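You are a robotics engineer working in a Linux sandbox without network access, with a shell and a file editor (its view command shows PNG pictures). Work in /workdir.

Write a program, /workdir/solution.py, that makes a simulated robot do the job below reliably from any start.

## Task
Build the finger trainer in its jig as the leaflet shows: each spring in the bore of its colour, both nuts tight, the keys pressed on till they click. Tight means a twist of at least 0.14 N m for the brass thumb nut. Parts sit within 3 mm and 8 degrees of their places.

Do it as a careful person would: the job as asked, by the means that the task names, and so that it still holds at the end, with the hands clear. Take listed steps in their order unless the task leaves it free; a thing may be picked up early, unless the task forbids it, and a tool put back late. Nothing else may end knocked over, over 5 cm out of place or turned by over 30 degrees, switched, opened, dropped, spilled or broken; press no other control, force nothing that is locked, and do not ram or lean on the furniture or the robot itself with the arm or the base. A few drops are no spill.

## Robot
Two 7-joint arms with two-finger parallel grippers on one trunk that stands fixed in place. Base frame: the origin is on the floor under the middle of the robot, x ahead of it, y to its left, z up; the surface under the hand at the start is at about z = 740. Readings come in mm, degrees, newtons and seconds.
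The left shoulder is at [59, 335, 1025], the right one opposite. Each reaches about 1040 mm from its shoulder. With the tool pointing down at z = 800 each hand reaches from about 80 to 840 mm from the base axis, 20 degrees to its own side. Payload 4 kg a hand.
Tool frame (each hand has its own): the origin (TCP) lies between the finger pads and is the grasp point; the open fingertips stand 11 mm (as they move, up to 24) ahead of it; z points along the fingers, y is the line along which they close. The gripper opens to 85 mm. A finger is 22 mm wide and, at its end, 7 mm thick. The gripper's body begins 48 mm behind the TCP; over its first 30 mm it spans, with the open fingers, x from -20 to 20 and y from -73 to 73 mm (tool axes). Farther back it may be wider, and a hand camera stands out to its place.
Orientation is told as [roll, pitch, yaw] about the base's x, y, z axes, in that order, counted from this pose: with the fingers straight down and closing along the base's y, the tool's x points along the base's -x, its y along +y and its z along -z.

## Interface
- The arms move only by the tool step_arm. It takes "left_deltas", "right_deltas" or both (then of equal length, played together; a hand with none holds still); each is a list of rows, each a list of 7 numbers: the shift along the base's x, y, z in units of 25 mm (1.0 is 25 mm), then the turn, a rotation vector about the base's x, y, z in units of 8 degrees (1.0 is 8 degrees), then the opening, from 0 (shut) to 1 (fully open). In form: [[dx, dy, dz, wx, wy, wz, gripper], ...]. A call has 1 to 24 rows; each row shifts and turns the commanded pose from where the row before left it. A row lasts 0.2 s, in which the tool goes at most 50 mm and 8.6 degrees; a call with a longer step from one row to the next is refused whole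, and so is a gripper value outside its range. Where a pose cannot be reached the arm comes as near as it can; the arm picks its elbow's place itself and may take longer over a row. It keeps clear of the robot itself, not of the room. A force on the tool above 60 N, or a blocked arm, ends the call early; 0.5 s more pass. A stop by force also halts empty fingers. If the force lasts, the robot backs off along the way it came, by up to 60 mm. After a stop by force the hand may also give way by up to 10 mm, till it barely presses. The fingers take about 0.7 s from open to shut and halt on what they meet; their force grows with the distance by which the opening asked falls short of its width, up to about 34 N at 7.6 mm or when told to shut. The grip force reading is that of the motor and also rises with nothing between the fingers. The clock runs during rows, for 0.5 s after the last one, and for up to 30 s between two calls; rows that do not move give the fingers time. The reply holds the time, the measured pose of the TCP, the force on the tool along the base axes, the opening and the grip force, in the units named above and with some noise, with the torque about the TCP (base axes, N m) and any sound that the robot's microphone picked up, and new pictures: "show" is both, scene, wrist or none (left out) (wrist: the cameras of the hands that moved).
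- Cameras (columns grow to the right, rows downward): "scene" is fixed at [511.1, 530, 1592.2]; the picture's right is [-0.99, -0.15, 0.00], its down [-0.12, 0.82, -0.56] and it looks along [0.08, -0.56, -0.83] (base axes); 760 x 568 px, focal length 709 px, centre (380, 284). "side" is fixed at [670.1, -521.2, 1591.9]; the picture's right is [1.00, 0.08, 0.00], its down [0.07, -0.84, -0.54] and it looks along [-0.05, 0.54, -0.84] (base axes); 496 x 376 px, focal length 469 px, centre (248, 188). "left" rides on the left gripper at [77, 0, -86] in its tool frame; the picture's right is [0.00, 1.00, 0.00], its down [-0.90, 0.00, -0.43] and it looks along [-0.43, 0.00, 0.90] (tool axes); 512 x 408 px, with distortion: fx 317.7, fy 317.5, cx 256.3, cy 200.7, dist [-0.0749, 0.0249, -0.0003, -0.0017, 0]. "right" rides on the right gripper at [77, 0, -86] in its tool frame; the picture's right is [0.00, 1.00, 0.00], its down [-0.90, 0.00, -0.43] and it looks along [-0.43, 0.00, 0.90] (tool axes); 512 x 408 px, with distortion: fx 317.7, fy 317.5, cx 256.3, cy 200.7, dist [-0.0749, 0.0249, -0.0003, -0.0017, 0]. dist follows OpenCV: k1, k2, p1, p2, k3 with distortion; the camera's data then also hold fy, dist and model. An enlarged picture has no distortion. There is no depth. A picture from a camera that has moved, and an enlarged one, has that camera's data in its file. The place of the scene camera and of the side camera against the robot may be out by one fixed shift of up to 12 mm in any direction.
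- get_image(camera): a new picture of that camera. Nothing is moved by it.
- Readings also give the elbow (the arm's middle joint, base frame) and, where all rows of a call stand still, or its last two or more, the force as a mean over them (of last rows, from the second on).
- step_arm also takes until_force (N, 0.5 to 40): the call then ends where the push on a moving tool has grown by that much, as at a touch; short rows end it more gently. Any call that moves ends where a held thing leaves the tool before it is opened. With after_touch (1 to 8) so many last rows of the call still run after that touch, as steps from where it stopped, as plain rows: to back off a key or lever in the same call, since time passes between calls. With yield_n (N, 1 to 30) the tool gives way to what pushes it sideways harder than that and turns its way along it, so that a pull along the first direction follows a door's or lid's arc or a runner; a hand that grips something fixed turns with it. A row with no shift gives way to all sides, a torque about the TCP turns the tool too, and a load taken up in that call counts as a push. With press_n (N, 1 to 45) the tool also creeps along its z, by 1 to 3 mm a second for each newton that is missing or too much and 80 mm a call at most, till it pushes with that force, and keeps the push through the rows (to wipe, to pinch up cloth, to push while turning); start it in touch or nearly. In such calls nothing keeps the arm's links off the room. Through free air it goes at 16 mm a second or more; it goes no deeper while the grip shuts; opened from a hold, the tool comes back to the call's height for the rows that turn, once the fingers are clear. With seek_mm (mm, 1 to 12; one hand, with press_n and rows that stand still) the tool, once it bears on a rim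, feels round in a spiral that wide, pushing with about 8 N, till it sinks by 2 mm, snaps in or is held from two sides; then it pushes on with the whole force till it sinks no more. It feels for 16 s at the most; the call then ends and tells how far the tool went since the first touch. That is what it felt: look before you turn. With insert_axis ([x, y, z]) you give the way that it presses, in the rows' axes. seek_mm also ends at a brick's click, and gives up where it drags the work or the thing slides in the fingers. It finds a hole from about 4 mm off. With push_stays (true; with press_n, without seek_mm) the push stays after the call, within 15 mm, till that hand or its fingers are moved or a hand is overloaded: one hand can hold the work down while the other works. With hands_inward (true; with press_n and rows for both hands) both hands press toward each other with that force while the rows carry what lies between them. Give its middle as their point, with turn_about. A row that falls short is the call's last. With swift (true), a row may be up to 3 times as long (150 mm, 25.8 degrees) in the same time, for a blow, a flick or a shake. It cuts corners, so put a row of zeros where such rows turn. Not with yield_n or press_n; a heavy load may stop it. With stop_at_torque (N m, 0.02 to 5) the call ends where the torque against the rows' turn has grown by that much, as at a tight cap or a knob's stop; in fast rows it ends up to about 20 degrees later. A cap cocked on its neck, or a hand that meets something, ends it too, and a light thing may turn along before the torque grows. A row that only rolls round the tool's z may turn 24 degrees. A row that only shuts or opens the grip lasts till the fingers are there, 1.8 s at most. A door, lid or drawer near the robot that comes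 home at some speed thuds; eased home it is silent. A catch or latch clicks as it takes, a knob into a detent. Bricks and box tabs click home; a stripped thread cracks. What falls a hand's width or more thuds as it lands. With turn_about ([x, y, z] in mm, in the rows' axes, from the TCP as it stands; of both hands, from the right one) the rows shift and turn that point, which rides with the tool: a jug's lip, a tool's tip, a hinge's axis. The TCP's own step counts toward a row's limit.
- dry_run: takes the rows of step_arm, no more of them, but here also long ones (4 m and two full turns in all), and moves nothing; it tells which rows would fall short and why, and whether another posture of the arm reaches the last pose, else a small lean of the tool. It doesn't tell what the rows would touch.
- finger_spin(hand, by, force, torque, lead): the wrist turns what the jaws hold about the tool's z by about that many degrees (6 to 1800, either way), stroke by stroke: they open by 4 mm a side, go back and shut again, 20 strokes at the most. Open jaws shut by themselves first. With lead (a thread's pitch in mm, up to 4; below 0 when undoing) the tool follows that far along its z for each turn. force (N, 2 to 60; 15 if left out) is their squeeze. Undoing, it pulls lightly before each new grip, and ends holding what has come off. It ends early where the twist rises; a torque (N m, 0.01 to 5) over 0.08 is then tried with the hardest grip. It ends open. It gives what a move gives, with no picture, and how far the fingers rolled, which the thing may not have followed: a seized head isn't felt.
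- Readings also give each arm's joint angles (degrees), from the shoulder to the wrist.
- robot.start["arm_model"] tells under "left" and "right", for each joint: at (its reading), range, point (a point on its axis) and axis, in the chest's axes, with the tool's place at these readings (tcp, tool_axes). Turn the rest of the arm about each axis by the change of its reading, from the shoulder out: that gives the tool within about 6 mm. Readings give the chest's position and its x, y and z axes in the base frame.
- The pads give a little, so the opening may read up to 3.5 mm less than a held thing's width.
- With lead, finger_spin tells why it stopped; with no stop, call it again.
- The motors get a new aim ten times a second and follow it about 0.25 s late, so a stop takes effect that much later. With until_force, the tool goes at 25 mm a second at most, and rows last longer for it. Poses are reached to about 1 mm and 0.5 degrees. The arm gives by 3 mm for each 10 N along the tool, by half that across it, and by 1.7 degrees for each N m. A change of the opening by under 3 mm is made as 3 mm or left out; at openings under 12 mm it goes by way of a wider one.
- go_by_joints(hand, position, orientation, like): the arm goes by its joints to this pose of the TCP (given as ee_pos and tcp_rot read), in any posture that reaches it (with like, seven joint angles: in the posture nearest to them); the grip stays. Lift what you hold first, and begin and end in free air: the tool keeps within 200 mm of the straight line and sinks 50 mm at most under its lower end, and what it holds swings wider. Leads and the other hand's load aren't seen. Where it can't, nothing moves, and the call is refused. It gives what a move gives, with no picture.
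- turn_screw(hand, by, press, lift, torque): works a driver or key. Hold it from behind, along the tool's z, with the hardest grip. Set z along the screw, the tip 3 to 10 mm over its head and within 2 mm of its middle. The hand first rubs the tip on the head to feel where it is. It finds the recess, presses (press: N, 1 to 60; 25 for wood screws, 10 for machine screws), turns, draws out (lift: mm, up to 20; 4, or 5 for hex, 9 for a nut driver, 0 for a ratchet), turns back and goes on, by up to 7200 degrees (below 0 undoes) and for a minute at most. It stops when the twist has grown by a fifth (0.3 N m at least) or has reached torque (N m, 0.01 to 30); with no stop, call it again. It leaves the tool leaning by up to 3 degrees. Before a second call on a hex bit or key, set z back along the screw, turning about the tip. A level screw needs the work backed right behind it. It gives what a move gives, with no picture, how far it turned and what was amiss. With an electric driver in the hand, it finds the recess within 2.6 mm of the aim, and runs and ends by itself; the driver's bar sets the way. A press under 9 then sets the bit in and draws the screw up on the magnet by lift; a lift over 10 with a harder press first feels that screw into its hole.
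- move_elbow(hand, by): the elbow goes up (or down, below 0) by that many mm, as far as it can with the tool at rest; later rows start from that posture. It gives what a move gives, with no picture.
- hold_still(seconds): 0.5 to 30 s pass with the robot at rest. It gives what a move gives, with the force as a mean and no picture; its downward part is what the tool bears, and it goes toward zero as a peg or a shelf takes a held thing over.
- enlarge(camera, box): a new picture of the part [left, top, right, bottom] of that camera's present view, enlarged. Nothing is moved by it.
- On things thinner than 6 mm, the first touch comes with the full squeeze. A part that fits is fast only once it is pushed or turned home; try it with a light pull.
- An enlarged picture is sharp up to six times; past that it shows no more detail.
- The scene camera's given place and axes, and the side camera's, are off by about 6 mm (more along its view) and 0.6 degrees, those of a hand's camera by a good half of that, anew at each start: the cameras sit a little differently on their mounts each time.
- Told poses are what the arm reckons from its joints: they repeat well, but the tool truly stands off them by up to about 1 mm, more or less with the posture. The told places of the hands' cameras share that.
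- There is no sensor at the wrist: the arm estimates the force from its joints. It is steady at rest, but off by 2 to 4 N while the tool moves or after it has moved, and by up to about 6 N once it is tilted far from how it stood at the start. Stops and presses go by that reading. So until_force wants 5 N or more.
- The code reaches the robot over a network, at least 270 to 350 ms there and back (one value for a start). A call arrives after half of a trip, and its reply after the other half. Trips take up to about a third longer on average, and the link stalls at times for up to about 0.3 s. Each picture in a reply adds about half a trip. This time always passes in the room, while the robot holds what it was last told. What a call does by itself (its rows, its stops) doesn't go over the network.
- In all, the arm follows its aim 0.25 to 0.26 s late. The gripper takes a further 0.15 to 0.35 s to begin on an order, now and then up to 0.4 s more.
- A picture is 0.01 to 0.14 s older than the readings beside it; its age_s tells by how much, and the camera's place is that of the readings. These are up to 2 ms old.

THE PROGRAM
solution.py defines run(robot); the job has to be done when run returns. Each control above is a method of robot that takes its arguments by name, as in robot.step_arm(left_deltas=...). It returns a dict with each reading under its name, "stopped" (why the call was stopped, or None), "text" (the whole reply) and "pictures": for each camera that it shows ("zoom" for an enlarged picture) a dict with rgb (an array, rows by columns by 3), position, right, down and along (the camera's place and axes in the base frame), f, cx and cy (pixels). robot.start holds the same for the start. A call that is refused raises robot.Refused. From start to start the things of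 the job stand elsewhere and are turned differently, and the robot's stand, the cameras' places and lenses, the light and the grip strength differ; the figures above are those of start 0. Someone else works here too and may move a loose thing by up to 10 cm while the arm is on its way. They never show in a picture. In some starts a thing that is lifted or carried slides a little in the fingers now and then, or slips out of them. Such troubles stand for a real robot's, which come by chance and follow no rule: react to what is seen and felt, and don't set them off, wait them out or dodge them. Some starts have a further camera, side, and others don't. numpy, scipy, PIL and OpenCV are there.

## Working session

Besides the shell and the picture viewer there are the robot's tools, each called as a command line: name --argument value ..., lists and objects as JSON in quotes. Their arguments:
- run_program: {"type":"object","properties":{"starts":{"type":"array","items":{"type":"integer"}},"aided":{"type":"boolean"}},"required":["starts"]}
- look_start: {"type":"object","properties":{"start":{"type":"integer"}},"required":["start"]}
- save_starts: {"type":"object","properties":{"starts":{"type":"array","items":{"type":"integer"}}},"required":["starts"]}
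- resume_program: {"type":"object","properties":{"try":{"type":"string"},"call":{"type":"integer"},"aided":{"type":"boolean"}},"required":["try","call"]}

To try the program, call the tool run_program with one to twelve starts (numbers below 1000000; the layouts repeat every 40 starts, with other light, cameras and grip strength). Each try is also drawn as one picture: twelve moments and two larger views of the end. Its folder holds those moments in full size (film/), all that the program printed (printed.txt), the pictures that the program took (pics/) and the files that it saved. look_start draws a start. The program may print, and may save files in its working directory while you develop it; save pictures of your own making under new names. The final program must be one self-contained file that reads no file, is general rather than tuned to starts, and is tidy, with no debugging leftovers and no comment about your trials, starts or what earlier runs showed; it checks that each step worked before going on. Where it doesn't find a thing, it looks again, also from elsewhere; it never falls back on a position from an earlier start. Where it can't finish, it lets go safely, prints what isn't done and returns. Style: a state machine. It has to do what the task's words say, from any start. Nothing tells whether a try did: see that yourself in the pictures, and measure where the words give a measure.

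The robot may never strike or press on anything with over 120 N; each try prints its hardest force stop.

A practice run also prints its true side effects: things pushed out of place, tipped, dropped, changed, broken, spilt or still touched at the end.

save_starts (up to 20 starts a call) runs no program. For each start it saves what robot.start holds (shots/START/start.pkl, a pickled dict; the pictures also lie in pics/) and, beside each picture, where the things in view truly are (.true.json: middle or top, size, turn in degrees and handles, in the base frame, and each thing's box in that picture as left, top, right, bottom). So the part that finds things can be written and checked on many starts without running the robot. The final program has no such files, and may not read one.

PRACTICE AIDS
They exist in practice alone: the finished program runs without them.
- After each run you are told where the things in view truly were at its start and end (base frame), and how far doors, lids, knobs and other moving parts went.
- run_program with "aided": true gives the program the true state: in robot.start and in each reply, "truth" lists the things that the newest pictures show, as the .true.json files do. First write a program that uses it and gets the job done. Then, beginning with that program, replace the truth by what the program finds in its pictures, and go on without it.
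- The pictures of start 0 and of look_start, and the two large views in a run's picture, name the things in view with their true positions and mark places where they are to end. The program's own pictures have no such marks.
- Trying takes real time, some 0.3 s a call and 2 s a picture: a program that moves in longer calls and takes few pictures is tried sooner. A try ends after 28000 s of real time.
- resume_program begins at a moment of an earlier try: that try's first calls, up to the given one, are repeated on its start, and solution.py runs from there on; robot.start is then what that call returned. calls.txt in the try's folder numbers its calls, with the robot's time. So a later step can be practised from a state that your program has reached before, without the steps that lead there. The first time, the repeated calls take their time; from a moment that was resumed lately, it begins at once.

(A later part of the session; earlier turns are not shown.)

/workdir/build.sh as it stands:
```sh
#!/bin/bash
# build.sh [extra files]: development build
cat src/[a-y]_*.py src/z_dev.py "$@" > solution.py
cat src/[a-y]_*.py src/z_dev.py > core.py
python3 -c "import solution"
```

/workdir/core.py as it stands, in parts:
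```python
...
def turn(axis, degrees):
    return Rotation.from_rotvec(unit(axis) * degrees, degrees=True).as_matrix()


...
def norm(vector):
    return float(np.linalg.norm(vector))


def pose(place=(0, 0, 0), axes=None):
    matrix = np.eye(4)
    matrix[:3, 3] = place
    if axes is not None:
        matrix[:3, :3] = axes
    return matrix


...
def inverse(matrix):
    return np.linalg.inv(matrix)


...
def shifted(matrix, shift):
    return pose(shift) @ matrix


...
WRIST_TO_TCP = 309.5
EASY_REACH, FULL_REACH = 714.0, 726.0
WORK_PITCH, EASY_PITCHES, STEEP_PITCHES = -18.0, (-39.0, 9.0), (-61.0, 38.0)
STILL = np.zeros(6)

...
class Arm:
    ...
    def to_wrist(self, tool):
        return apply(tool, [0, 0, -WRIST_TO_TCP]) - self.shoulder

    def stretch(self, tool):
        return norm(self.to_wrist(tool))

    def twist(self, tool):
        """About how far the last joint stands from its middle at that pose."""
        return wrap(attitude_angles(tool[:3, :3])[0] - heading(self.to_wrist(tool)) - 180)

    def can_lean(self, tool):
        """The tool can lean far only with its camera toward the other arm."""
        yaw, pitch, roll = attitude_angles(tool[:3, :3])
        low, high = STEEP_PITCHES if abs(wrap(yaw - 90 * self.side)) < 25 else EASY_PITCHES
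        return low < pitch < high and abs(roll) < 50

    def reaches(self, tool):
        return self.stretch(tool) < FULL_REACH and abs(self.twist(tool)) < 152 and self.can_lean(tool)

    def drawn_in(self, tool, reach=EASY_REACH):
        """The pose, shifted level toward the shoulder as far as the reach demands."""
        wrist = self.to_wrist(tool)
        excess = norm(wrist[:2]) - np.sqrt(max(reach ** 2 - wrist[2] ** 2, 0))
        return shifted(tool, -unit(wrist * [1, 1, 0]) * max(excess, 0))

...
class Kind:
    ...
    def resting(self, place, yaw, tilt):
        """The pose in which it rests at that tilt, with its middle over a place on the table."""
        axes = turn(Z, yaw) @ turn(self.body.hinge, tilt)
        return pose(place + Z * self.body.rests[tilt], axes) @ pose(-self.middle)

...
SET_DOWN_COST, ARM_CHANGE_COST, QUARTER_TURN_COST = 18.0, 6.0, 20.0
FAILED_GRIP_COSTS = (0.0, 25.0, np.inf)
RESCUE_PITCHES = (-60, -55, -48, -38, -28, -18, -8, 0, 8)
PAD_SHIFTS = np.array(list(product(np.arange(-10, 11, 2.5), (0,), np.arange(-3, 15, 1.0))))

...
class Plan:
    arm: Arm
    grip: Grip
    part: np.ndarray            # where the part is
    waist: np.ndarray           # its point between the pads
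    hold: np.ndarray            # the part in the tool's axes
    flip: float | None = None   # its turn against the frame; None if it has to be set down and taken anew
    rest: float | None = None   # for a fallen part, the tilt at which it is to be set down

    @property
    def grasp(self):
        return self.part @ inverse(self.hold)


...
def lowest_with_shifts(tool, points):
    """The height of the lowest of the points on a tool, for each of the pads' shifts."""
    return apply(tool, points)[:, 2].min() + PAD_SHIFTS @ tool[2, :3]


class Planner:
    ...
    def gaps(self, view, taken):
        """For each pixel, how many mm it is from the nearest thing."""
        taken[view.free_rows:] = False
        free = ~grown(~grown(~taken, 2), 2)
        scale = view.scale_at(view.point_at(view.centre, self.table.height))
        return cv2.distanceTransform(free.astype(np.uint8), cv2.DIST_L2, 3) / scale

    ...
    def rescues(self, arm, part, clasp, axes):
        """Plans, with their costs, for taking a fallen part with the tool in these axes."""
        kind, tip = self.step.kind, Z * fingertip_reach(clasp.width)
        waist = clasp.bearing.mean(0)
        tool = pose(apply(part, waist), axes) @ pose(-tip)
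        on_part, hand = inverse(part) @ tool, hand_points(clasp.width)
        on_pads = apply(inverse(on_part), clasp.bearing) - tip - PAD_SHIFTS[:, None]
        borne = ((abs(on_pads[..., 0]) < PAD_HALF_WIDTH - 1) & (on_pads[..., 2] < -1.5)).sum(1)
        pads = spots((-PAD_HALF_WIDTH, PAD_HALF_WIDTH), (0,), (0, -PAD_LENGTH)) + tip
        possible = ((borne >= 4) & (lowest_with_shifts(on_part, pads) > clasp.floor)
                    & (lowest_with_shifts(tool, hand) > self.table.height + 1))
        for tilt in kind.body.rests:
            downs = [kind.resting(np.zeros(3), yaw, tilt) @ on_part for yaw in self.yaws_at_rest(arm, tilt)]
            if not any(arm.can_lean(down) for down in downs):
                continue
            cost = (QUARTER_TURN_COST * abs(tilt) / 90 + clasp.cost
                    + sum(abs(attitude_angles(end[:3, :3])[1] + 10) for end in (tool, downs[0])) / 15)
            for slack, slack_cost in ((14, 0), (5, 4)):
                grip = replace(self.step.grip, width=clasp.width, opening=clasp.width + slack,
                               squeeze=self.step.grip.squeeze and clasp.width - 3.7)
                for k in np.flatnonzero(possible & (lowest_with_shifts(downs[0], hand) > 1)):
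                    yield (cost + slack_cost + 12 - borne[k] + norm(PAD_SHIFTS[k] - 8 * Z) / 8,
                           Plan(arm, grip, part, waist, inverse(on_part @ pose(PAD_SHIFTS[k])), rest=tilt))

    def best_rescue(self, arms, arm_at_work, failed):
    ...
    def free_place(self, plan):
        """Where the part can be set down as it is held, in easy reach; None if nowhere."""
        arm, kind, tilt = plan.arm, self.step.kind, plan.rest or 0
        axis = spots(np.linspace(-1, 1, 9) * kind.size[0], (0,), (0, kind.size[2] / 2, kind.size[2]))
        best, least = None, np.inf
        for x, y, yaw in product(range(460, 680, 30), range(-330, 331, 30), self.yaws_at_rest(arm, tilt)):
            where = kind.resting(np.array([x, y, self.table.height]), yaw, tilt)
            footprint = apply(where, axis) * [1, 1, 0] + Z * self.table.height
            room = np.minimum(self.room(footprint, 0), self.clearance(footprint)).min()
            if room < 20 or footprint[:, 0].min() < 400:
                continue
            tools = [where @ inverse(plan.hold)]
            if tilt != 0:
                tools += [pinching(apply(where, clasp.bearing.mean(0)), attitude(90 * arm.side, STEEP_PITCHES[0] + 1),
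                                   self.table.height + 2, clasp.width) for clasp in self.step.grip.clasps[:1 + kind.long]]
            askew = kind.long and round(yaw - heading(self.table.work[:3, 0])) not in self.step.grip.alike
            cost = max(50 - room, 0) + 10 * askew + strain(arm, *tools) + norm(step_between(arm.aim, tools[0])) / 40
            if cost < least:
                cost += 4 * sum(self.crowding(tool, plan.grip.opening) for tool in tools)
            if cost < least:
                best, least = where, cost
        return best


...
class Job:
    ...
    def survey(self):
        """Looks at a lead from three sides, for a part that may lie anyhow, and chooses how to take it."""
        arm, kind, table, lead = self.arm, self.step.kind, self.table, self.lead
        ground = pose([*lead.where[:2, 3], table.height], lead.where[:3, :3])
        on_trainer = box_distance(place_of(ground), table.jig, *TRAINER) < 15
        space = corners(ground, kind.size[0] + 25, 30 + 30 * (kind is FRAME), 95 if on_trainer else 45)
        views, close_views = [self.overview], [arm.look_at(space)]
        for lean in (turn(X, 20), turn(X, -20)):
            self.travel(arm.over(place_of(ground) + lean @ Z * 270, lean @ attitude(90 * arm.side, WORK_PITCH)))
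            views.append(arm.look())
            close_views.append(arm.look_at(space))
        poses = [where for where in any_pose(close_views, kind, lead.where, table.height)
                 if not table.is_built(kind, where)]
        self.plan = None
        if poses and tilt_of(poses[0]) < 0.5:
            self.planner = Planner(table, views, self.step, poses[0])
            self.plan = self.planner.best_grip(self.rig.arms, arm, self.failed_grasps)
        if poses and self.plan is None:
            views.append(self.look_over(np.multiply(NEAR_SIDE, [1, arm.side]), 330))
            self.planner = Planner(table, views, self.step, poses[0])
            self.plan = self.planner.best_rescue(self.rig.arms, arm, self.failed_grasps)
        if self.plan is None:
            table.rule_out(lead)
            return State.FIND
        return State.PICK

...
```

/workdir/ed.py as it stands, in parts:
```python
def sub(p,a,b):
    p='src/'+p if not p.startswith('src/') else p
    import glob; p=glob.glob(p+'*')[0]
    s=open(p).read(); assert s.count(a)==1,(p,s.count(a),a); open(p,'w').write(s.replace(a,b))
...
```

```bash
cd /workdir; cat src/z_dev.py; cat x_chaos.py; cat x_par.py; cat t26.py; cat dl.py; cat ed.py; cat t24.py; cat t25.py; cat t22.py
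```

```text
# ---- development harness
import pickle, time, io, base64, traceback, sys
np.set_printoptions(precision=2, suppress=True, linewidth=200)
KNOWN=('time','_ee_pos','_tcp_rot','_contact_force','_ft_torque','_grip_width','_grip_force','_joint angles','_elbow','chest','allow a turn','mean force','stopped')
LOG=[]
def say(*a): LOG.append(' '.join(map(str,a)))
class Spy:
    def __init__(s,robot):
        s.r=robot; s.start=robot.start; s.Refused=robot.Refused; s.log=[]; s.last=robot.start; s.tag=''; s.n=0; s.truth=robot.start.get('truth'); s.extra={'fits':[],'states':{}}; s.notes=[]
    def __getattr__(s,name):
        f=getattr(s.r,name)
        def call(**kw):
            try: r=f(**kw)
            except Exception as e: say('  REFUSED',name,e); s.n+=1; raise
            s.n+=1
            if r.get('truth'): s.truth=r['truth']
            if 'time' in r and name not in('enlarge','get_image'):
                s.last=r
                h=kw.get('hand') or ('left' if 'left_deltas' in kw else 'right')
                extra=[l for l in r['text'].split('\n') if not any(k in l.split(':')[0] for k in KNOWN)]
                o={k:v for k,v in kw.items() if 'deltas' not in k and k not in('hand','insert_axis','show')}
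                rows=kw.get(h+'_deltas'); d=''
                if rows: d=f"{len(rows)}x {(np.sum(rows,0)[:3]*25).round(1)}"
                say(f"  #{s.n} {r['time']:.1f} {h[0]} {name if name!='step_arm' else ''} {d} {o or ''} -> {r[h+'_ee_pos']} {r[h+'_tcp_rot']} F{r[h+'_contact_force']} w{r[h+'_grip_width']}",(r['stopped'] or '').split('; the commanded')[0],' | '.join(extra))
            for c,p in (r.get('pictures') or {}).items():
                if name=='step_arm': continue
                p['index']=len(s.log); q=dict(p); q['cam']=kw.get('camera',c); q['tag']=s.tag; q['call']=s.n; q['truth']=r.get('truth')
                q['rgb']=cv2.imencode('.jpg',p['rgb'],[cv2.IMWRITE_JPEG_QUALITY,97,cv2.IMWRITE_JPEG_SAMPLING_FACTOR,cv2.IMWRITE_JPEG_SAMPLING_FACTOR_444])[1]
                s.log.append(q)
            return r
        return call
    def save(s):
        pickle.dump(s.log,open('log.pkl','wb')); pickle.dump(s.extra,open('extra.pkl','wb')); open('trace.txt','w').write('\n'.join(LOG)+'\n')
def desc(T): return f"{T[:3,3]} yaw {heading(T[:3,0]):.1f} lean {np.degrees(T[:2,2]).round(1)}"
def six(T): return np.r_[T[:3,3],turn_vector(T[:3,:3])]
def named():
    G=globals(); N={k:v for k,v in G.items() if isinstance(v,(Kind,Grip,Seat,Pinch))}
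    N.update({'spring'+k:v for k,v in SPRINGS.items()}); N.update({f'step{i}':v for i,v in enumerate(STEPS)}); N.update({'state'+v.name:v for v in State})
    N.update({'class'+k:v for k,v in G.items() if isinstance(v,type) and v.__module__==Job.__module__})
    return N
def freeze(job,state):
    N={id(v):k for k,v in named().items()}; b=io.BytesIO()
    class P(pickle.Pickler):
        def persistent_id(s,o):
            if isinstance(o,Spy): return 'spy'
            if isinstance(o,dict) and ('text' in o and 'pictures' in o): return 'start'
            if isinstance(o,np.ndarray) and o.size>3000: return 'none'
            return N.get(id(o))
    P(b).dump((job,state)); return b.getvalue()
def thaw(blob,spy):
    N=dict(named(),spy=spy,start=spy.start,none=None)
    class U(pickle.Unpickler):
        def persistent_load(s,k): return N[k]
    return U(io.BytesIO(blob)).load()
def instrument(spy):
    G=globals(); init=View.__init__; fit=fit_outline; view=Arm.view
    def arm_view(arm,picture):
        v=view(arm,picture); v.index=picture.get('index')
        if v.index is not None: spy.log[v.index].update(mount=arm.mount,told=arm.told_mount,opening=v.opening,mat=arm.mat)
        return v
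    Arm.view=arm_view
    def fit2(sightings,guess,*a,**k):
        T,q=fit(sightings,guess,*a,**k); o=sightings[0][1].__name__
        for v,_ in sightings: spy.extra['fits'].append((getattr(v,'index',None),o,T,q))
        say(f"    fit{len(spy.extra['fits'])-1} pic{getattr(sightings[0][0],'index',None)} {o} {desc(T)} q{q:.2f}")
        return T,q
    G['fit_outline']=fit2
    ap=any_pose
    def ap2(views,kind,*a):
        G['fit_outline']=fit; r=ap(views,kind,*a); G['fit_outline']=fit2
        for v in views[1:2]: spy.extra['fits'].append((v.index,'body:'+kind.name,r[0] if r else a[0],float(bool(r))))
        say(f"    fit{len(spy.extra['fits'])-1} pic{views[1].index} any_pose lead",a[0][:3,3],[(apply(T,kind.middle).round(1).tolist(),round(tilt_of(T))) for T in r[:3]]); return r
    G['any_pose']=ap2
    rf=refit
    def rf2(views,kind,*a):
        n=len(spy.extra['fits']); r=rf(views,kind,*a); F=spy.extra['fits']; F[n:]=[(i,'body:'+kind.name,T,q) for i,o,T,q in F[n:]]; return r
    G['refit']=rf2
    ms=marks_shown
    def ms2(*a):
        r=ms(*a); LOG[-1]+=f" marks {r:.2f}"; return r
    G['marks_shown']=ms2
    hs=hold_seen
    def hs2(view,kind,waist,hold):
        r=hs(view,kind,waist,hold) 
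        if r is not None: say('    hold change',(apply(r,waist)-apply(hold,waist)),turn_vector(r[:3,:3]@hold[:3,:3].T))
        return r
    G['hold_seen']=hs2
    def wrapstate(state):
        f=getattr(Job,state.value)
        def g(job):
            if state in(State.NEXT_STEP,State.FIND,State.SEARCH,State.TIGHTEN,State.AIM,State.INSERT,State.LOST,State.PICK,State.CHECK,State.MEASURE,State.PUSH,State.SET_DOWN): spy.extra['states'].setdefault(spy.n,freeze(job,state))
            spy.tag=state.value+' '+(job.wanted.name if job.to_do else '')
            say(f"{state.name} [{job.step.text if job.to_do else ''}] call {spy.n} t={spy.last['time']:.0f}")
            t0=time.process_time(); r=f(job)
            if state in(State.FIND,State.SURVEY) and r is State.PICK: say('    plan',desc(job.plan.part),'tilt %.0f'%tilt_of(job.plan.part),'rest',job.plan.rest,'w',job.plan.grip.width,job.plan.grip.opening,'crowd %.1f'%job.planner.crowding(job.plan.grasp,job.plan.grip.opening),job.plan.arm.name,attitude_angles(job.plan.grasp[:3,:3]),'flip',job.plan.flip,'stretch %.0f'%job.plan.arm.stretch(job.plan.grasp),'cpu %.1f'%(time.process_time()-t0))
            if state in(State.INSERT,State.PRESS): say('    held at',(inverse(job.target)@job.arm.tool@job.plan.hold)[:3,3])
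            usual={'FIND':'PICK SEARCH SURVEY','SURVEY':'PICK','SET_DOWN':'FIND','PICK':'AIM','AIM':'INSERT','INSERT':'RELEASE PRESS','CHECK':'NEXT_STEP MEASURE','MEASURE':'NEXT_STEP','TIGHTEN':'MEASURE'}.get(state.name)
            if usual and r.name not in usual and job.to_do and spy.n>20: spy.notes.append(f"{len(STEPS)-len(job.to_do)}:{state.name}>{r.name}@{spy.n}" if r is not State.SET_DOWN or state is not State.PICK else f"{len(STEPS)-len(job.to_do)}:({tilt_of(job.plan.part):.0f}>{job.plan.rest})")
            if spy.truth and job.to_do and state in(State.PICK,State.AIM,State.INSERT,State.CHECK,State.LOST,State.TIGHTEN,State.MEASURE,State.SURVEY):
                say('    TRUTH',[(t['centre'],t['yaw'],t['tilt']) for t in spy.truth if job.step.kind.name in t['name']])
            return r
        setattr(Job,state.value,g)
    for st in State:
        if st is not State.DONE: wrapstate(st)
def run(robot):
    spy=Spy(robot); instrument(spy); t0=time.time()
    try:
        if globals().get('BLOB'):
            job,state=thaw(base64.b64decode(BLOB),spy); spy.n=BLOBN
        else: job,state=Job(spy),State.PREPARE
        if 'tweak' in globals(): state=tweak(job,state) or state
        job.run(state)
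    except BaseException:
        say(traceback.format_exc()); raise
    finally:
        spy.save(); print(' '.join(spy.notes),f"| sim {spy.last['time']:.0f}s real {time.time()-t0:.0f}s calls {spy.n}")
def tweak(job,state):
    spy=job.rig.robot; seed=int(abs(spy.start['left_ee_pos'][0]*10+spy.start['right_ee_pos'][1]*10)); rng=np.random.default_rng(seed+SALT)
    play=Arm.play; seen=set(); luck=rng.random((20,3))
    def play2(arm,steps,loaded=False,**o):
        k=len(STEPS)-len(job.to_do)
        if spy.tag.startswith('aim') and k in CHAOS and k not in seen and len(steps)>3 and not globals().get('BLOB'):
            seen.add(k)
            if luck[k,0]<P:
                n=len(steps); cut=int(luck[k,1]*(min(n,5) if luck[k,2]<.6 else n)); end=min(cut+4,24,n+3)
                rows=[[*map(float,s/[25,25,25,8,8,8]),(arm.asked_opening if i<min(cut,20) else job.plan.grip.width+14)/85] for i,s in enumerate((list(steps[:cut+2])+[STILL]*4)[:end])]
                job.rig.call('step_arm',**{f'{arm.name}_deltas':rows}); arm.follow_aim(True); play(arm,[STILL]); say('CHAOS',k,cut,n); spy.notes.append(f'[drop{k}]')
                return 'the held thing left the tool'
        return play(arm,steps,loaded,**o)
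    Arm.play=play2
    nx=Job.next_step
    def nx2(job):
        r=nx(job); k=len(STEPS)-len(job.to_do)
        if k>LAST: job.to_do.clear(); return State.FINISH
        return r
    Job.next_step=nx2
CHAOS=(9,10,11,14,15,16,17); P=0.55; LAST=99; SALT=0
from core import *
import pickle,collections
class Fake:
    def __init__(s,i): s.start=pickle.load(open(f'shots/{i}/start.pkl','rb'))
rig=Rig(Fake(0)); tb=Table(); tb.set_jig(pose([700,0,750],turn(Z,-90))); arm=rig.right
for st in (STEPS[-1],STEPS[10],STEPS[5],STEPS[1]):
  kind=st.kind
  for tilt in kind.body.rests:
    if tilt==0: continue
    pl=Planner(tb,[],st,np.eye(4)); P=kind.resting(np.array([580,-60,740.]),pl.yaws_at_rest(arm,tilt)[0],tilt); pl.part=P
    best={}
    for part,clasp,way,pitch in product(pl.alike_poses(),st.grip.clasps,(1,-1),RESCUE_PITCHES):
        line=way*part[:3,:3]@clasp.across; tool=pose(apply(part,clasp.bearing.mean(0)),attitude(heading(line)-90,pitch,90-angle_between(line,Z)))
        if not arm.reaches(tool@pose(-Z*25)): continue
        for c,p in pl.rescues(arm,part,clasp,tool[:3,:3]):
            c2=c+pl.crowding(p.grasp,p.grip.opening)*4+strain(arm,p.grasp)
            if c2<best.get(p.rest,(1e9,))[0]: best[p.rest]=(round(float(c2),1),attitude_angles(p.grasp[:3,:3]).round().tolist(),p.grip.width)
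    print(kind.name,tilt,best)
import pickle,glob,cv2,numpy as np
def load(run):
    L=pickle.load(open(run+'/log.pkl','rb'))
    for p in L:
        if p['rgb'].ndim!=3: p['rgb']=cv2.imdecode(p['rgb'],1)
    return L
def extra(run): return pickle.load(open(run+'/extra.pkl','rb'))
def draw(items,out,cols=3,scale=1.0):
    """items: (view,[(outline,pose)...],label)"""
    from core import edges_in_view,apply
    ims=[]
    for it in items:
        v=it[0]
        im=cv2.resize(v.rgb[:,:,::-1],None,fx=scale,fy=scale,interpolation=cv2.INTER_CUBIC if scale>=1 else cv2.INTER_AREA)
        for k,(o,T) in enumerate(it[1]):
            e=edges_in_view(v,o,T)
            for u in v.project(apply(T,e[:,0])): cv2.circle(im,tuple(int(round(((a+.5)*scale-.5)*16)) for a in u),14,[(255,0,255),(0,255,0),(0,255,255)][k%3],-1,cv2.LINE_AA,4)
        c=np.zeros((int(412*scale)+1,int(512*scale)+1,3),np.uint8); im=im[:c.shape[0],:c.shape[1]]; c[:im.shape[0],:im.shape[1]]=im
        if len(it)>2: cv2.putText(c,str(it[2]),(3,16),0,0.5,(0,0,255),1,cv2.LINE_AA)
        ims.append(c)
    while len(ims)%cols: ims.append(np.zeros_like(ims[0]))
    cv2.imwrite(out,np.vstack([np.hstack(ims[i:i+cols]) for i in range(0,len(ims),cols)]))
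def mkview(p):
    from core import View,CAMERA_MOUNT
    if p['rgb'].ndim!=3: p=dict(p,rgb=cv2.imdecode(p['rgb'],1))
    return View(p,p['mount'],p['opening'],p['mat'],p.get('told',CAMERA_MOUNT))
def drops(pat='018_*'):
    for run in sorted(glob.glob('runs/'+pat)):
        L=pickle.load(open(run+'/log.pkl','rb'))
        for name,t,idx,jig,work in extra(run).get('drops',[]):
            V=[mkview(L[i]) for i in idx]
            V[0].mat=V[1].mat
            yield f"{run[9:]}/{idx[0]}",name,t,V,jig,work
def sub(p,a,b):
    p='src/'+p if not p.startswith('src/') else p
    import glob; p=glob.glob(p+'*')[0]
    s=open(p).read(); assert s.count(a)==1,(p,s.count(a),a); open(p,'w').write(s.replace(a,b))
def between(p,a,b,new):
    import glob; p=glob.glob('src/'+p+'*')[0]
    s=open(p).read(); assert s.count(a)==1,(p,s.count(a),a); i=s.index(a); j=s.index(b,i+1) if b else len(s); open(p,'w').write(s[:i]+new+s[j:])
"""all SURVEY close views of runs: any_pose against truth"""
import dl,sys,time,core,glob,re,pickle
from core import *
K={k.name:k for k in (FRAME,PLATE,PLUNGER,NUT,KEY,*SPRINGS.values())}
def surveys(pat):
    for run in sorted(glob.glob('runs/'+pat+'*')):
        L=None; lines=open(run+'/trace.txt').read().split('\n')
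        for n,l in enumerate(lines):
            m=re.search(r'pic(\d+) any_pose lead \[(.*?)\] (.*)',l)
            if not m: continue
            L=L or pickle.load(open(run+'/log.pkl','rb')); i=int(m.group(1)); name=L[i]['tag'].split(' ',1)[1]
            tr=next((eval(x.split('TRUTH')[1]) for x in lines[n:n+14] if 'TRUTH' in x),[])
            lead=np.array(m.group(2).split(),float)
            t=min(tr,key=lambda t:norm(np.array(t[0][:2])-lead[:2]),default=None)
            yield f"{run[5:]}/{i}",K[name],lead,t,m.group(3),(lambda L=L,i=i:[dl.mkview(L[k]) for k in (i-2,i,i+2)])
if __name__=='__main__':
  items=[]; seen=set()
  for tag,kind,lead,t,old,V in surveys(sys.argv[1]):
    if kind.name.split()[-1] not in sys.argv[2].split(','): continue
    key=(tag.split('/')[0],tuple((lead/15).round()),str(t))
    if key in seen: continue
    seen.add(key); V=V(); miss=colour_miss(V,kind.body); c=np.array(t[0],float)
    Lp=pose(lead,turn(Z,t[1]*kind.long)); R=any_pose(V,kind,Lp,740.)
    s=f"{tag} {kind.name} lead off {norm((lead-c)[:2]):.0f} true {t} old {'ok' if old!='[]' else 'none'} -> "
    if R:
        T=R[0]; q=refit(V,kind,T,[.1]*6)[1]; s+=f"err {(apply(T,kind.middle)-c).round(1)} tilt {tilt_of(T):.0f} q {q:.2f} miss {miss(T[None])[0]:.2f}"
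    else:
        s+='NONE'
        if t[2]%180==0:
            T,q=refit(V,kind,pose(c-kind.middle),[2,2,.3,0,0,0]); s+=f" at truth q {q:.2f} miss {miss(T[None])[0]:.2f}"
    print(s)
"""planner on the SURVEY views of runs"""
import dl,sys,time,core,pickle,glob,t24
from core import *
class Fake:
    def __init__(s,i): s.start=pickle.load(open(f'shots/{i}/start.pkl','rb'))
rig=Rig(Fake(0)); S={st.kind.name:st for st in STEPS if not st.tighten}; items=[]; seen=set()
for tag,kind,lead,t,old,V in t24.surveys(sys.argv[1]):
    if kind.name.split()[-1] not in sys.argv[2].split(','): continue
    key=(tag.split('/')[0],tuple((np.array(t[0])/15).round()))
    c=np.array(t[0],float)
    if key in seen or norm((lead-c)[:2])>35: continue
    seen.add(key); V=V(); run,i=tag.split('/'); i=int(i); L=pickle.load(open(f'runs/{run}/log.pkl','rb'))
    W=[dl.mkview(L[k]) for k in (i-3,i-1,i+1,i+3) if L[k]['tag'].split()[0] in('find','survey') and L[k]['rgb'] is not None and 'dist' in L[k]]
    for w in W: w.mat=w.mat_colour()
    st=S[kind.name]; tb=Table(); tb.set_jig(pose([700,0,750],turn(Z,-90))); tb.upset.add(kind)
    k=[s.kind for s in STEPS].index(kind); tb.built=[(s.kind,tb.work@pose([s.x,0,s.seat.height])) for s in STEPS[:k] if not s.tighten]
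    R=any_pose(V,kind,pose(lead,turn(Z,t[1]*kind.long)),740.)
    if not R: print(tag,'NO POSE'); continue
    T=R[0]; arm=rig.left if c[1]>0 else rig.right; t0=time.time()
    pl=Planner(tb,W,st,T); plan=pl.best_grip(rig.arms,arm,[]) if tilt_of(T)<.5 else None
    plan=plan or pl.best_rescue(rig.arms,arm,[])
    s=f"{tag} {kind.name[-7:]} {c} tilt {tilt_of(T):.0f}/{t[2]} views {len(W)} "
    if plan is None: print(s,'NO PLAN'); items.append((V[0],[],tag+' none')); continue
    s+=f"{plan.arm.name[0]} {attitude_angles(plan.grasp[:3,:3]).round()} w{plan.grip.width} o{plan.grip.opening-plan.grip.width:.0f} rest {plan.rest} crowd {pl.crowding(plan.grasp,plan.grip.opening):.1f} {time.time()-t0:.1f}s"
    if plan.rest is not None:
        t0=time.time(); plan.arm.aim=plan.grasp; P=pl.free_place(plan)
        s+=' no place' if P is None else f" -> {apply(P,kind.middle).round()} {attitude_angles((P@inverse(plan.hold))[:3,:3]).round()}"
    print(s)
    o=plan.grip.opening; tip=fingertip_reach(o)
    def fingers(eye,o=o,tip=tip): return [line(a,b,10) for sd in(1,-1) for y in(o/2,o/2+7) for a,b in (((-11,sd*y,tip),(11,sd*y,tip)),((11,sd*y,tip),(11,sd*y,tip-15)),((-11,sd*y,tip),(-11,sd*y,tip-15)))]
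    items.append((V[0],[(fingers,plan.grasp)],f'{tag} {plan.rest}'))
dl.draw(items,'view/a.png',int(sys.argv[3]),float(sys.argv[4]))
import dl,sys,time,core
from core import *
K={k.name:k for k in (FRAME,PLATE,PLUNGER,NUT,KEY,*SPRINGS.values())}
items=[]
for tag,name,t,V,jig,work in dl.drops():
    if name.split()[-1] not in sys.argv[1].split(','): continue
    kind=K[name]; tb=Table(); tb.set_jig(jig); tb.upset.add(kind)
    if tag.split('/')[0] in('start9','start11'): tb.built=[(s.kind,work@pose([s.x,0,s.seat.height])) for s in STEPS[:5 if '9' in tag.split('/')[0] else 10]]
    tb.note(V[0],{kind}); c=np.array(t['centre'],float); lead=tb.nearest_lead(kind,c,True)
    if lead is None or norm((place_of(lead.where)-c)[:2])>40: print(tag,name,'NO LEAD',t['tilt']); L=pose([*c[:2],740],turn(Z,t['yaw'])); lk=''
    else: L=lead.where; lk='' if lead.likely else 'unlikely'
    t0=time.time(); R=any_pose(V[1:],kind,L,tb.height)
    if not R: print(tag,name,'NO POSE',c,t['tilt'],f"lead off {norm((place_of(L)-c)[:2]):.0f}"); items.append((V[1],[],tag+' none')); continue
    T=R[0]
    print(tag,name,lk,f"lead off {norm((place_of(L)-c)[:2]):.0f} err",(apply(T,kind.middle)-c).round(1),f"tilt {angle_between(T[:3,2],Z):.0f}/{t['tilt']}",f"{time.time()-t0:.1f}s")
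    items.append((V[1],[(kind.body.outline,T)],f'{tag}'))
dl.draw(items,'view/a.png',int(sys.argv[2]),float(sys.argv[3]))
```

```bash
cd /workdir; cat > p1.py <<'EOF'
from ed import *
sub('c_','EASY_REACH, FULL_REACH = 714.0, 726.0\n','EASY_REACH, FULL_REACH = 714.0, 726.0\nWIDEST_WRIST = 570.0        # keeps the forearm over the table, and off what stands beside it\n')
sub('c_','''        return self.stretch(tool) < FULL_REACH and abs(self.twist(tool)) < 152 and self.can_lean(tool)
''','''        return (self.stretch(tool) < FULL_REACH and abs(self.twist(tool)) < 152 and self.can_lean(tool)
                and self.overhang(tool) == 0)
''')
sub('c_','''    def twist(self, tool):
''','''    def overhang(self, tool):
        """How much too far to the side the wrist stands at that pose."""
        return max(self.side * (self.to_wrist(tool) + self.shoulder)[1] - WIDEST_WRIST, 0.0)

    def twist(self, tool):
''')
sub('c_','''        wrist = self.to_wrist(tool)
        excess =''','''        tool = shifted(tool, -Y * self.side * self.overhang(tool))
        wrist = self.to_wrist(tool)
        excess =''')
sub('g_','for lean in (turn(X, 20), turn(X, -20)):','for lean in (turn(X, 20 * arm.side), turn(Y, -22)):')
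EOF
python3 p1.py; ./build.sh; python3 t26.py; python3 t24.py 023 key
```

```text
key 90 {90: (20.4, [90.0, -8.0, -0.0], 18.8)}
key 180 {180: (43.0, [105.0, -8.0, 0.0], 18.8)}
nut 90 {0: (7.9, [-90.0, -60.0, -0.0], 18.2), 90: (20.5, [-90.0, -8.0, 0.0], 18.2)}
nut 180 {180: (44.1, [105.0, -8.0, 0.0], 18.2)}
plunger 97 {0: (14.7, [-90.0, -60.0, -0.0], 7.6), 97: (22.6, [-90.0, -8.0, 0.0], 7.6)}
blue spring 90 {0: (11.1, [-90.0, -60.0, -0.0], 12.7), 90: (20.9, [-90.0, -8.0, 0.0], 12.7)}
023_start13/151 key lead off 2 true ([578.0, -79.0, 749.0], -132.0, 90) old ok -> err [-0.9  0.6  0.6] tilt 90 q 0.63 miss 0.34
023_start13/159 key lead off 2 true ([579.0, -60.0, 749.0], 0.0, 90) old ok -> err [-0.5  0.7  0.9] tilt 90 q 0.63 miss 0.32
023_start13/167 key lead off 1 true ([581.0, -60.0, 749.0], 0.0, 90) old ok -> err [-1.   0.2  0.8] tilt 90 q 0.65 miss 0.32
023_start13/175 key lead off 1 true ([580.0, -60.0, 749.0], 0.0, 90) old ok -> err [-0.8  0.3  1. ] tilt 90 q 0.67 miss 0.31
023_start13/183 key lead off 2 true ([580.0, -61.0, 749.0], 0.0, 90) old ok -> err [-0.8  1.   0.8] tilt 90 q 0.57 miss 0.33
023_start13/231 key lead off 2 true ([580.0, -60.0, 749.0], 1.0, 90) old ok -> err [-0.6  0.8  0.5] tilt 90 q 0.68 miss 0.31
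023_start19/108 key lead off 1 true ([606.0, 29.0, 749.0], -55.0, 90) old ok -> err [1.8 1.  0.5] tilt 90 q 0.62 miss 0.31
023_start19/116 key lead off 1 true ([609.0, 29.0, 749.0], 0.0, 90) old ok -> err [0.6 1.5 0.4] tilt 90 q 0.68 miss 0.32
023_start19/132 key lead off 1 true ([609.0, 30.0, 749.0], 0.0, 90) old ok -> err [1.2 0.8 0.2] tilt 90 q 0.69 miss 0.32
023_start19/140 key lead off 1 true ([610.0, 28.0, 749.0], 0.0, 90) old ok -> err [0.5 1.9 0.5] tilt 90 q 0.65 miss 0.32
023_start19/148 key lead off 1 true ([610.0, 29.0, 749.0], 0.0, 90) old ok -> err [0.8 1.2 0.3] tilt 90 q 0.59 miss 0.33
023_start19/164 key lead off 1 true ([610.0, 61.0, 747.0], -80.0, 0) old ok -> err [0.9 1.  0.7] tilt 0 q 0.86 miss 0.32
023_start19/176 key lead off 1 true ([706.0, -174.0, 747.0], -127.0, 0) old ok -> err [ 1.  -1.   0.9] tilt 0 q 0.75 miss 0.32
023_start19/188 key lead off 0 true ([631.0, -278.0, 747.0], -63.0, 0) old ok -> err [ 0.7 -0.4  1.1] tilt 0 q 0.90 miss 0.32
023_start19/196 key lead off 0 true ([663.0, -268.0, 747.0], -93.0, 0) old ok -> err [ 0.2 -0.1  1.1] tilt 0 q 0.72 miss 0.33
023_start23/117 key lead off 1 true ([717.0, -193.0, 747.0], -63.0, 0) old ok -> err [-0.6  0.3  1.3] tilt 0 q 0.88 miss 0.32
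023_start23/129 key lead off 1 true ([547.0, -133.0, 747.0], -58.0, 0) old ok -> err [-0.6 -0.5  1. ] tilt 0 q 0.86 miss 0.32
023_start23/137 key lead off 3 true ([819.0, 55.0, 749.0], -101.0, 90) old ok -> err [1.8 0.1 0.5] tilt 90 q 0.67 miss 0.32
023_start23/145 key lead off 1 true ([609.0, 59.0, 749.0], 0.0, 90) old ok -> err [1.3 0.7 1.1] tilt 90 q 0.60 miss 0.33
023_start23/153 key lead off 1 true ([609.0, 60.0, 749.0], 0.0, 90) old ok -> err [1.  0.5 0.3] tilt 90 q 0.65 miss 0.32
023_start23/169 key lead off 1 true ([610.0, 60.0, 749.0], 0.0, 90) old ok -> err [0.8 0.5 0.4] tilt 90 q 0.60 miss 0.32
023_start9/178 key lead off 1 true ([757.0, -181.0, 747.0], -113.0, 0) old ok -> err [ 1.1 -0.6  1.1] tilt 0 q 0.74 miss 0.32
023_start9/190 key lead off 1 true ([649.0, -201.0, 747.0], -118.0, 0) old ok -> err [0.7 0.2 0.8] tilt 0 q 0.88 miss 0.32
023_start9/198 key lead off 10 true ([573.0, -181.0, 747.0], -2.0, 180) old none -> NONE at truth q 0.58 miss 0.31
023_start9/204 key lead off 1 true ([482.0, -33.0, 747.0], 44.0, 180) old none -> err [1.5 0.2 0.1] tilt 0 q 0.54 miss 0.32
023_start9/227 key lead off 1 true ([610.0, -210.0, 747.0], 7.0, 180) old ok -> err [ 0.8  0.2 -0.1] tilt 180 q 0.70 miss 0.32
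023_start9/235 key lead off 2 true ([609.0, -210.0, 747.0], 4.0, 180) old ok -> err [ 1.6  0.1 -0.6] tilt 180 q 0.63 miss 0.32
023_start9/243 key lead off 1 true ([609.0, -209.0, 747.0], -3.0, 180) old ok -> err [ 1.2 -0.4  0.1] tilt 180 q 0.64 miss 0.31
023_start9/255 key lead off 2 true ([609.0, -59.0, 747.0], -11.0, 180) old ok -> err [ 1.5 -0.3 -0.2] tilt 180 q 0.69 miss 0.32
023_start9/263 key lead off 1 true ([610.0, -59.0, 747.0], -6.0, 180) old ok -> err [ 0.7 -0.3 -0.5] tilt 180 q 0.60 miss 0.32
023_start9/271 key lead off 2 true ([609.0, -60.0, 747.0], -10.0, 180) old ok -> err [ 1.2  0.4 -0.3] tilt 180 q 0.60 miss 0.31
023_start9/287 key lead off 1 true ([609.0, -60.0, 747.0], -16.0, 180) old ok -> err [ 1.3 -0.  -0.3] tilt 180 q 0.61 miss 0.32
023_start9/295 key lead off 1 true ([610.0, -60.0, 747.0], -9.0, 180) old ok -> err [ 1.  -0.  -0.6] tilt 180 q 0.64 miss 0.32
023_start9/309 key lead off 2 true ([609.0, 1.0, 747.0], -21.0, 180) old ok -> err [ 1.3 -0.2 -0.4] tilt 180 q 0.62 miss 0.33
023_start9/326 key lead off 1 true ([491.0, -30.0, 747.0], 58.0, 180) old ok -> err [ 0.6 -0.  -0.5] tilt 180 q 0.60 miss 0.32
023_start9/340 key lead off 1 true ([610.0, 0.0, 747.0], 67.0, 180) old ok -> err [ 0.7 -0.1 -0.2] tilt 180 q 0.66 miss 0.33
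023_start9/354 key lead off 1 true ([610.0, 1.0, 747.0], 70.0, 180) old ok -> err [ 0.6 -0.3 -0.3] tilt 180 q 0.60 miss 0.32
```

```bash
cd /workdir; cat > p2.py <<'EOF'
from ed import *
sub('f_','''    rest: float | None = None   # for a fallen part, the tilt at which it is to be set down
''','''    rest: float | None = None   # for a fallen part, the tilt at which it is to be set down
    gap: float = 0.0            # how far over the table it is then let go, if the fingers reach lower than it
''')
sub('f_','''FAILED_GRIP_COSTS = (0.0, 25.0, np.inf)
''','''FAILED_GRIP_COSTS = (0.0, 25.0, np.inf)
WIDEST_GAP = 3.0
''')
sub('f_','''            for slack, slack_cost in ((14, 0), (5, 4)):
''','''            gaps = np.maximum(1 - lowest_with_shifts(downs[0], hand), 0)
            for slack, slack_cost in ((14, 0), (5, 4)):
''')
sub('f_','''                for k in np.flatnonzero(possible & (lowest_with_shifts(downs[0], hand) > 1)):
                    yield (cost + slack_cost + 12 - borne[k] + norm(PAD_SHIFTS[k] - 8 * Z) / 8,
                           Plan(arm, grip, part, waist, inverse(on_part @ pose(PAD_SHIFTS[k])), rest=tilt))
''','''                for k in np.flatnonzero(possible & (gaps <= WIDEST_GAP * (kind.size[2] < 30))):
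                    yield (cost + slack_cost + 12 - borne[k] + gaps[k] + norm(PAD_SHIFTS[k] - 8 * Z) / 8,
                           Plan(arm, grip, part, waist, inverse(on_part @ pose(PAD_SHIFTS[k])), None, tilt, gaps[k]))
''')
sub('f_','where = kind.resting(np.array([x, y, self.table.height]), yaw, tilt)','where = kind.resting(np.array([x, y, self.table.height + plan.gap]), yaw, tilt)')
EOF
python3 p2.py; ./build.sh; sed -i 's/p.grip.width)$/p.grip.width,round(float(p.gap),1))/' t26.py; python3 t26.py
```

```text
key 90 {0: (14.3, [-90.0, -60.0, -0.0], 18.8, 2.5), 90: (20.4, [90.0, -8.0, -0.0], 18.8, 0.0)}
key 180 {90: (34.4, [-90.0, -60.0, -0.0], 18.8, 0.4), 180: (43.0, [105.0, -8.0, 0.0], 18.8, 0.0)}
nut 90 {0: (7.9, [-90.0, -60.0, -0.0], 18.2, 0.0), 90: (20.5, [-90.0, -8.0, 0.0], 18.2, 0.0)}
nut 180 {90: (35.2, [-75.0, -60.0, -0.0], 18.2, 3.0), 180: (44.1, [105.0, -8.0, 0.0], 18.2, 0.0)}
plunger 97 {0: (14.7, [-90.0, -60.0, -0.0], 7.6, 0.0), 97: (22.6, [-90.0, -8.0, 0.0], 7.6, 0.0)}
blue spring 90 {0: (11.1, [-90.0, -60.0, -0.0], 12.7, 0.0), 90: (20.9, [-90.0, -8.0, 0.0], 12.7, 0.0)}
```

```bash
cd /workdir; sed -i 's/^WIDEST_GAP = 3.0/WIDEST_GAP = 4.0/' src/f_planning.py; ./build.sh; python3 t26.py; cat pv.py; python3 pv.py 023_start9 "[196,198,200,202,204,206,225,227,229,176,178,180]" 3 0.8
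```

```text
key 90 {0: (14.3, [-90.0, -60.0, -0.0], 18.8, 2.5), 90: (20.4, [90.0, -8.0, -0.0], 18.8, 0.0)}
key 180 {90: (33.5, [-75.0, -60.0, -0.0], 18.8, 3.3), 180: (43.0, [105.0, -8.0, 0.0], 18.8, 0.0)}
nut 90 {0: (7.9, [-90.0, -60.0, -0.0], 18.2, 0.0), 90: (20.5, [-90.0, -8.0, 0.0], 18.2, 0.0)}
nut 180 {90: (34.0, [-75.0, -60.0, -0.0], 18.2, 3.8), 180: (44.1, [105.0, -8.0, 0.0], 18.2, 0.0)}
plunger 97 {0: (14.7, [-90.0, -60.0, -0.0], 7.6, 0.0), 97: (22.6, [-90.0, -8.0, 0.0], 7.6, 0.0)}
blue spring 90 {0: (11.1, [-90.0, -60.0, -0.0], 12.7, 0.0), 90: (20.9, [-90.0, -8.0, 0.0], 12.7, 0.0)}
import sys,glob,dl
run=glob.glob('runs/'+sys.argv[1]+'*')[0]; L=dl.load(run)
class V: pass
items=[]
for i in eval(sys.argv[2]):
    v=V(); v.rgb=L[i]['rgb']; items.append((v,[],f"{i} {L[i]['tag']}"))
dl.draw(items,'view/a.png',int(sys.argv[3]),float(sys.argv[4]))
```

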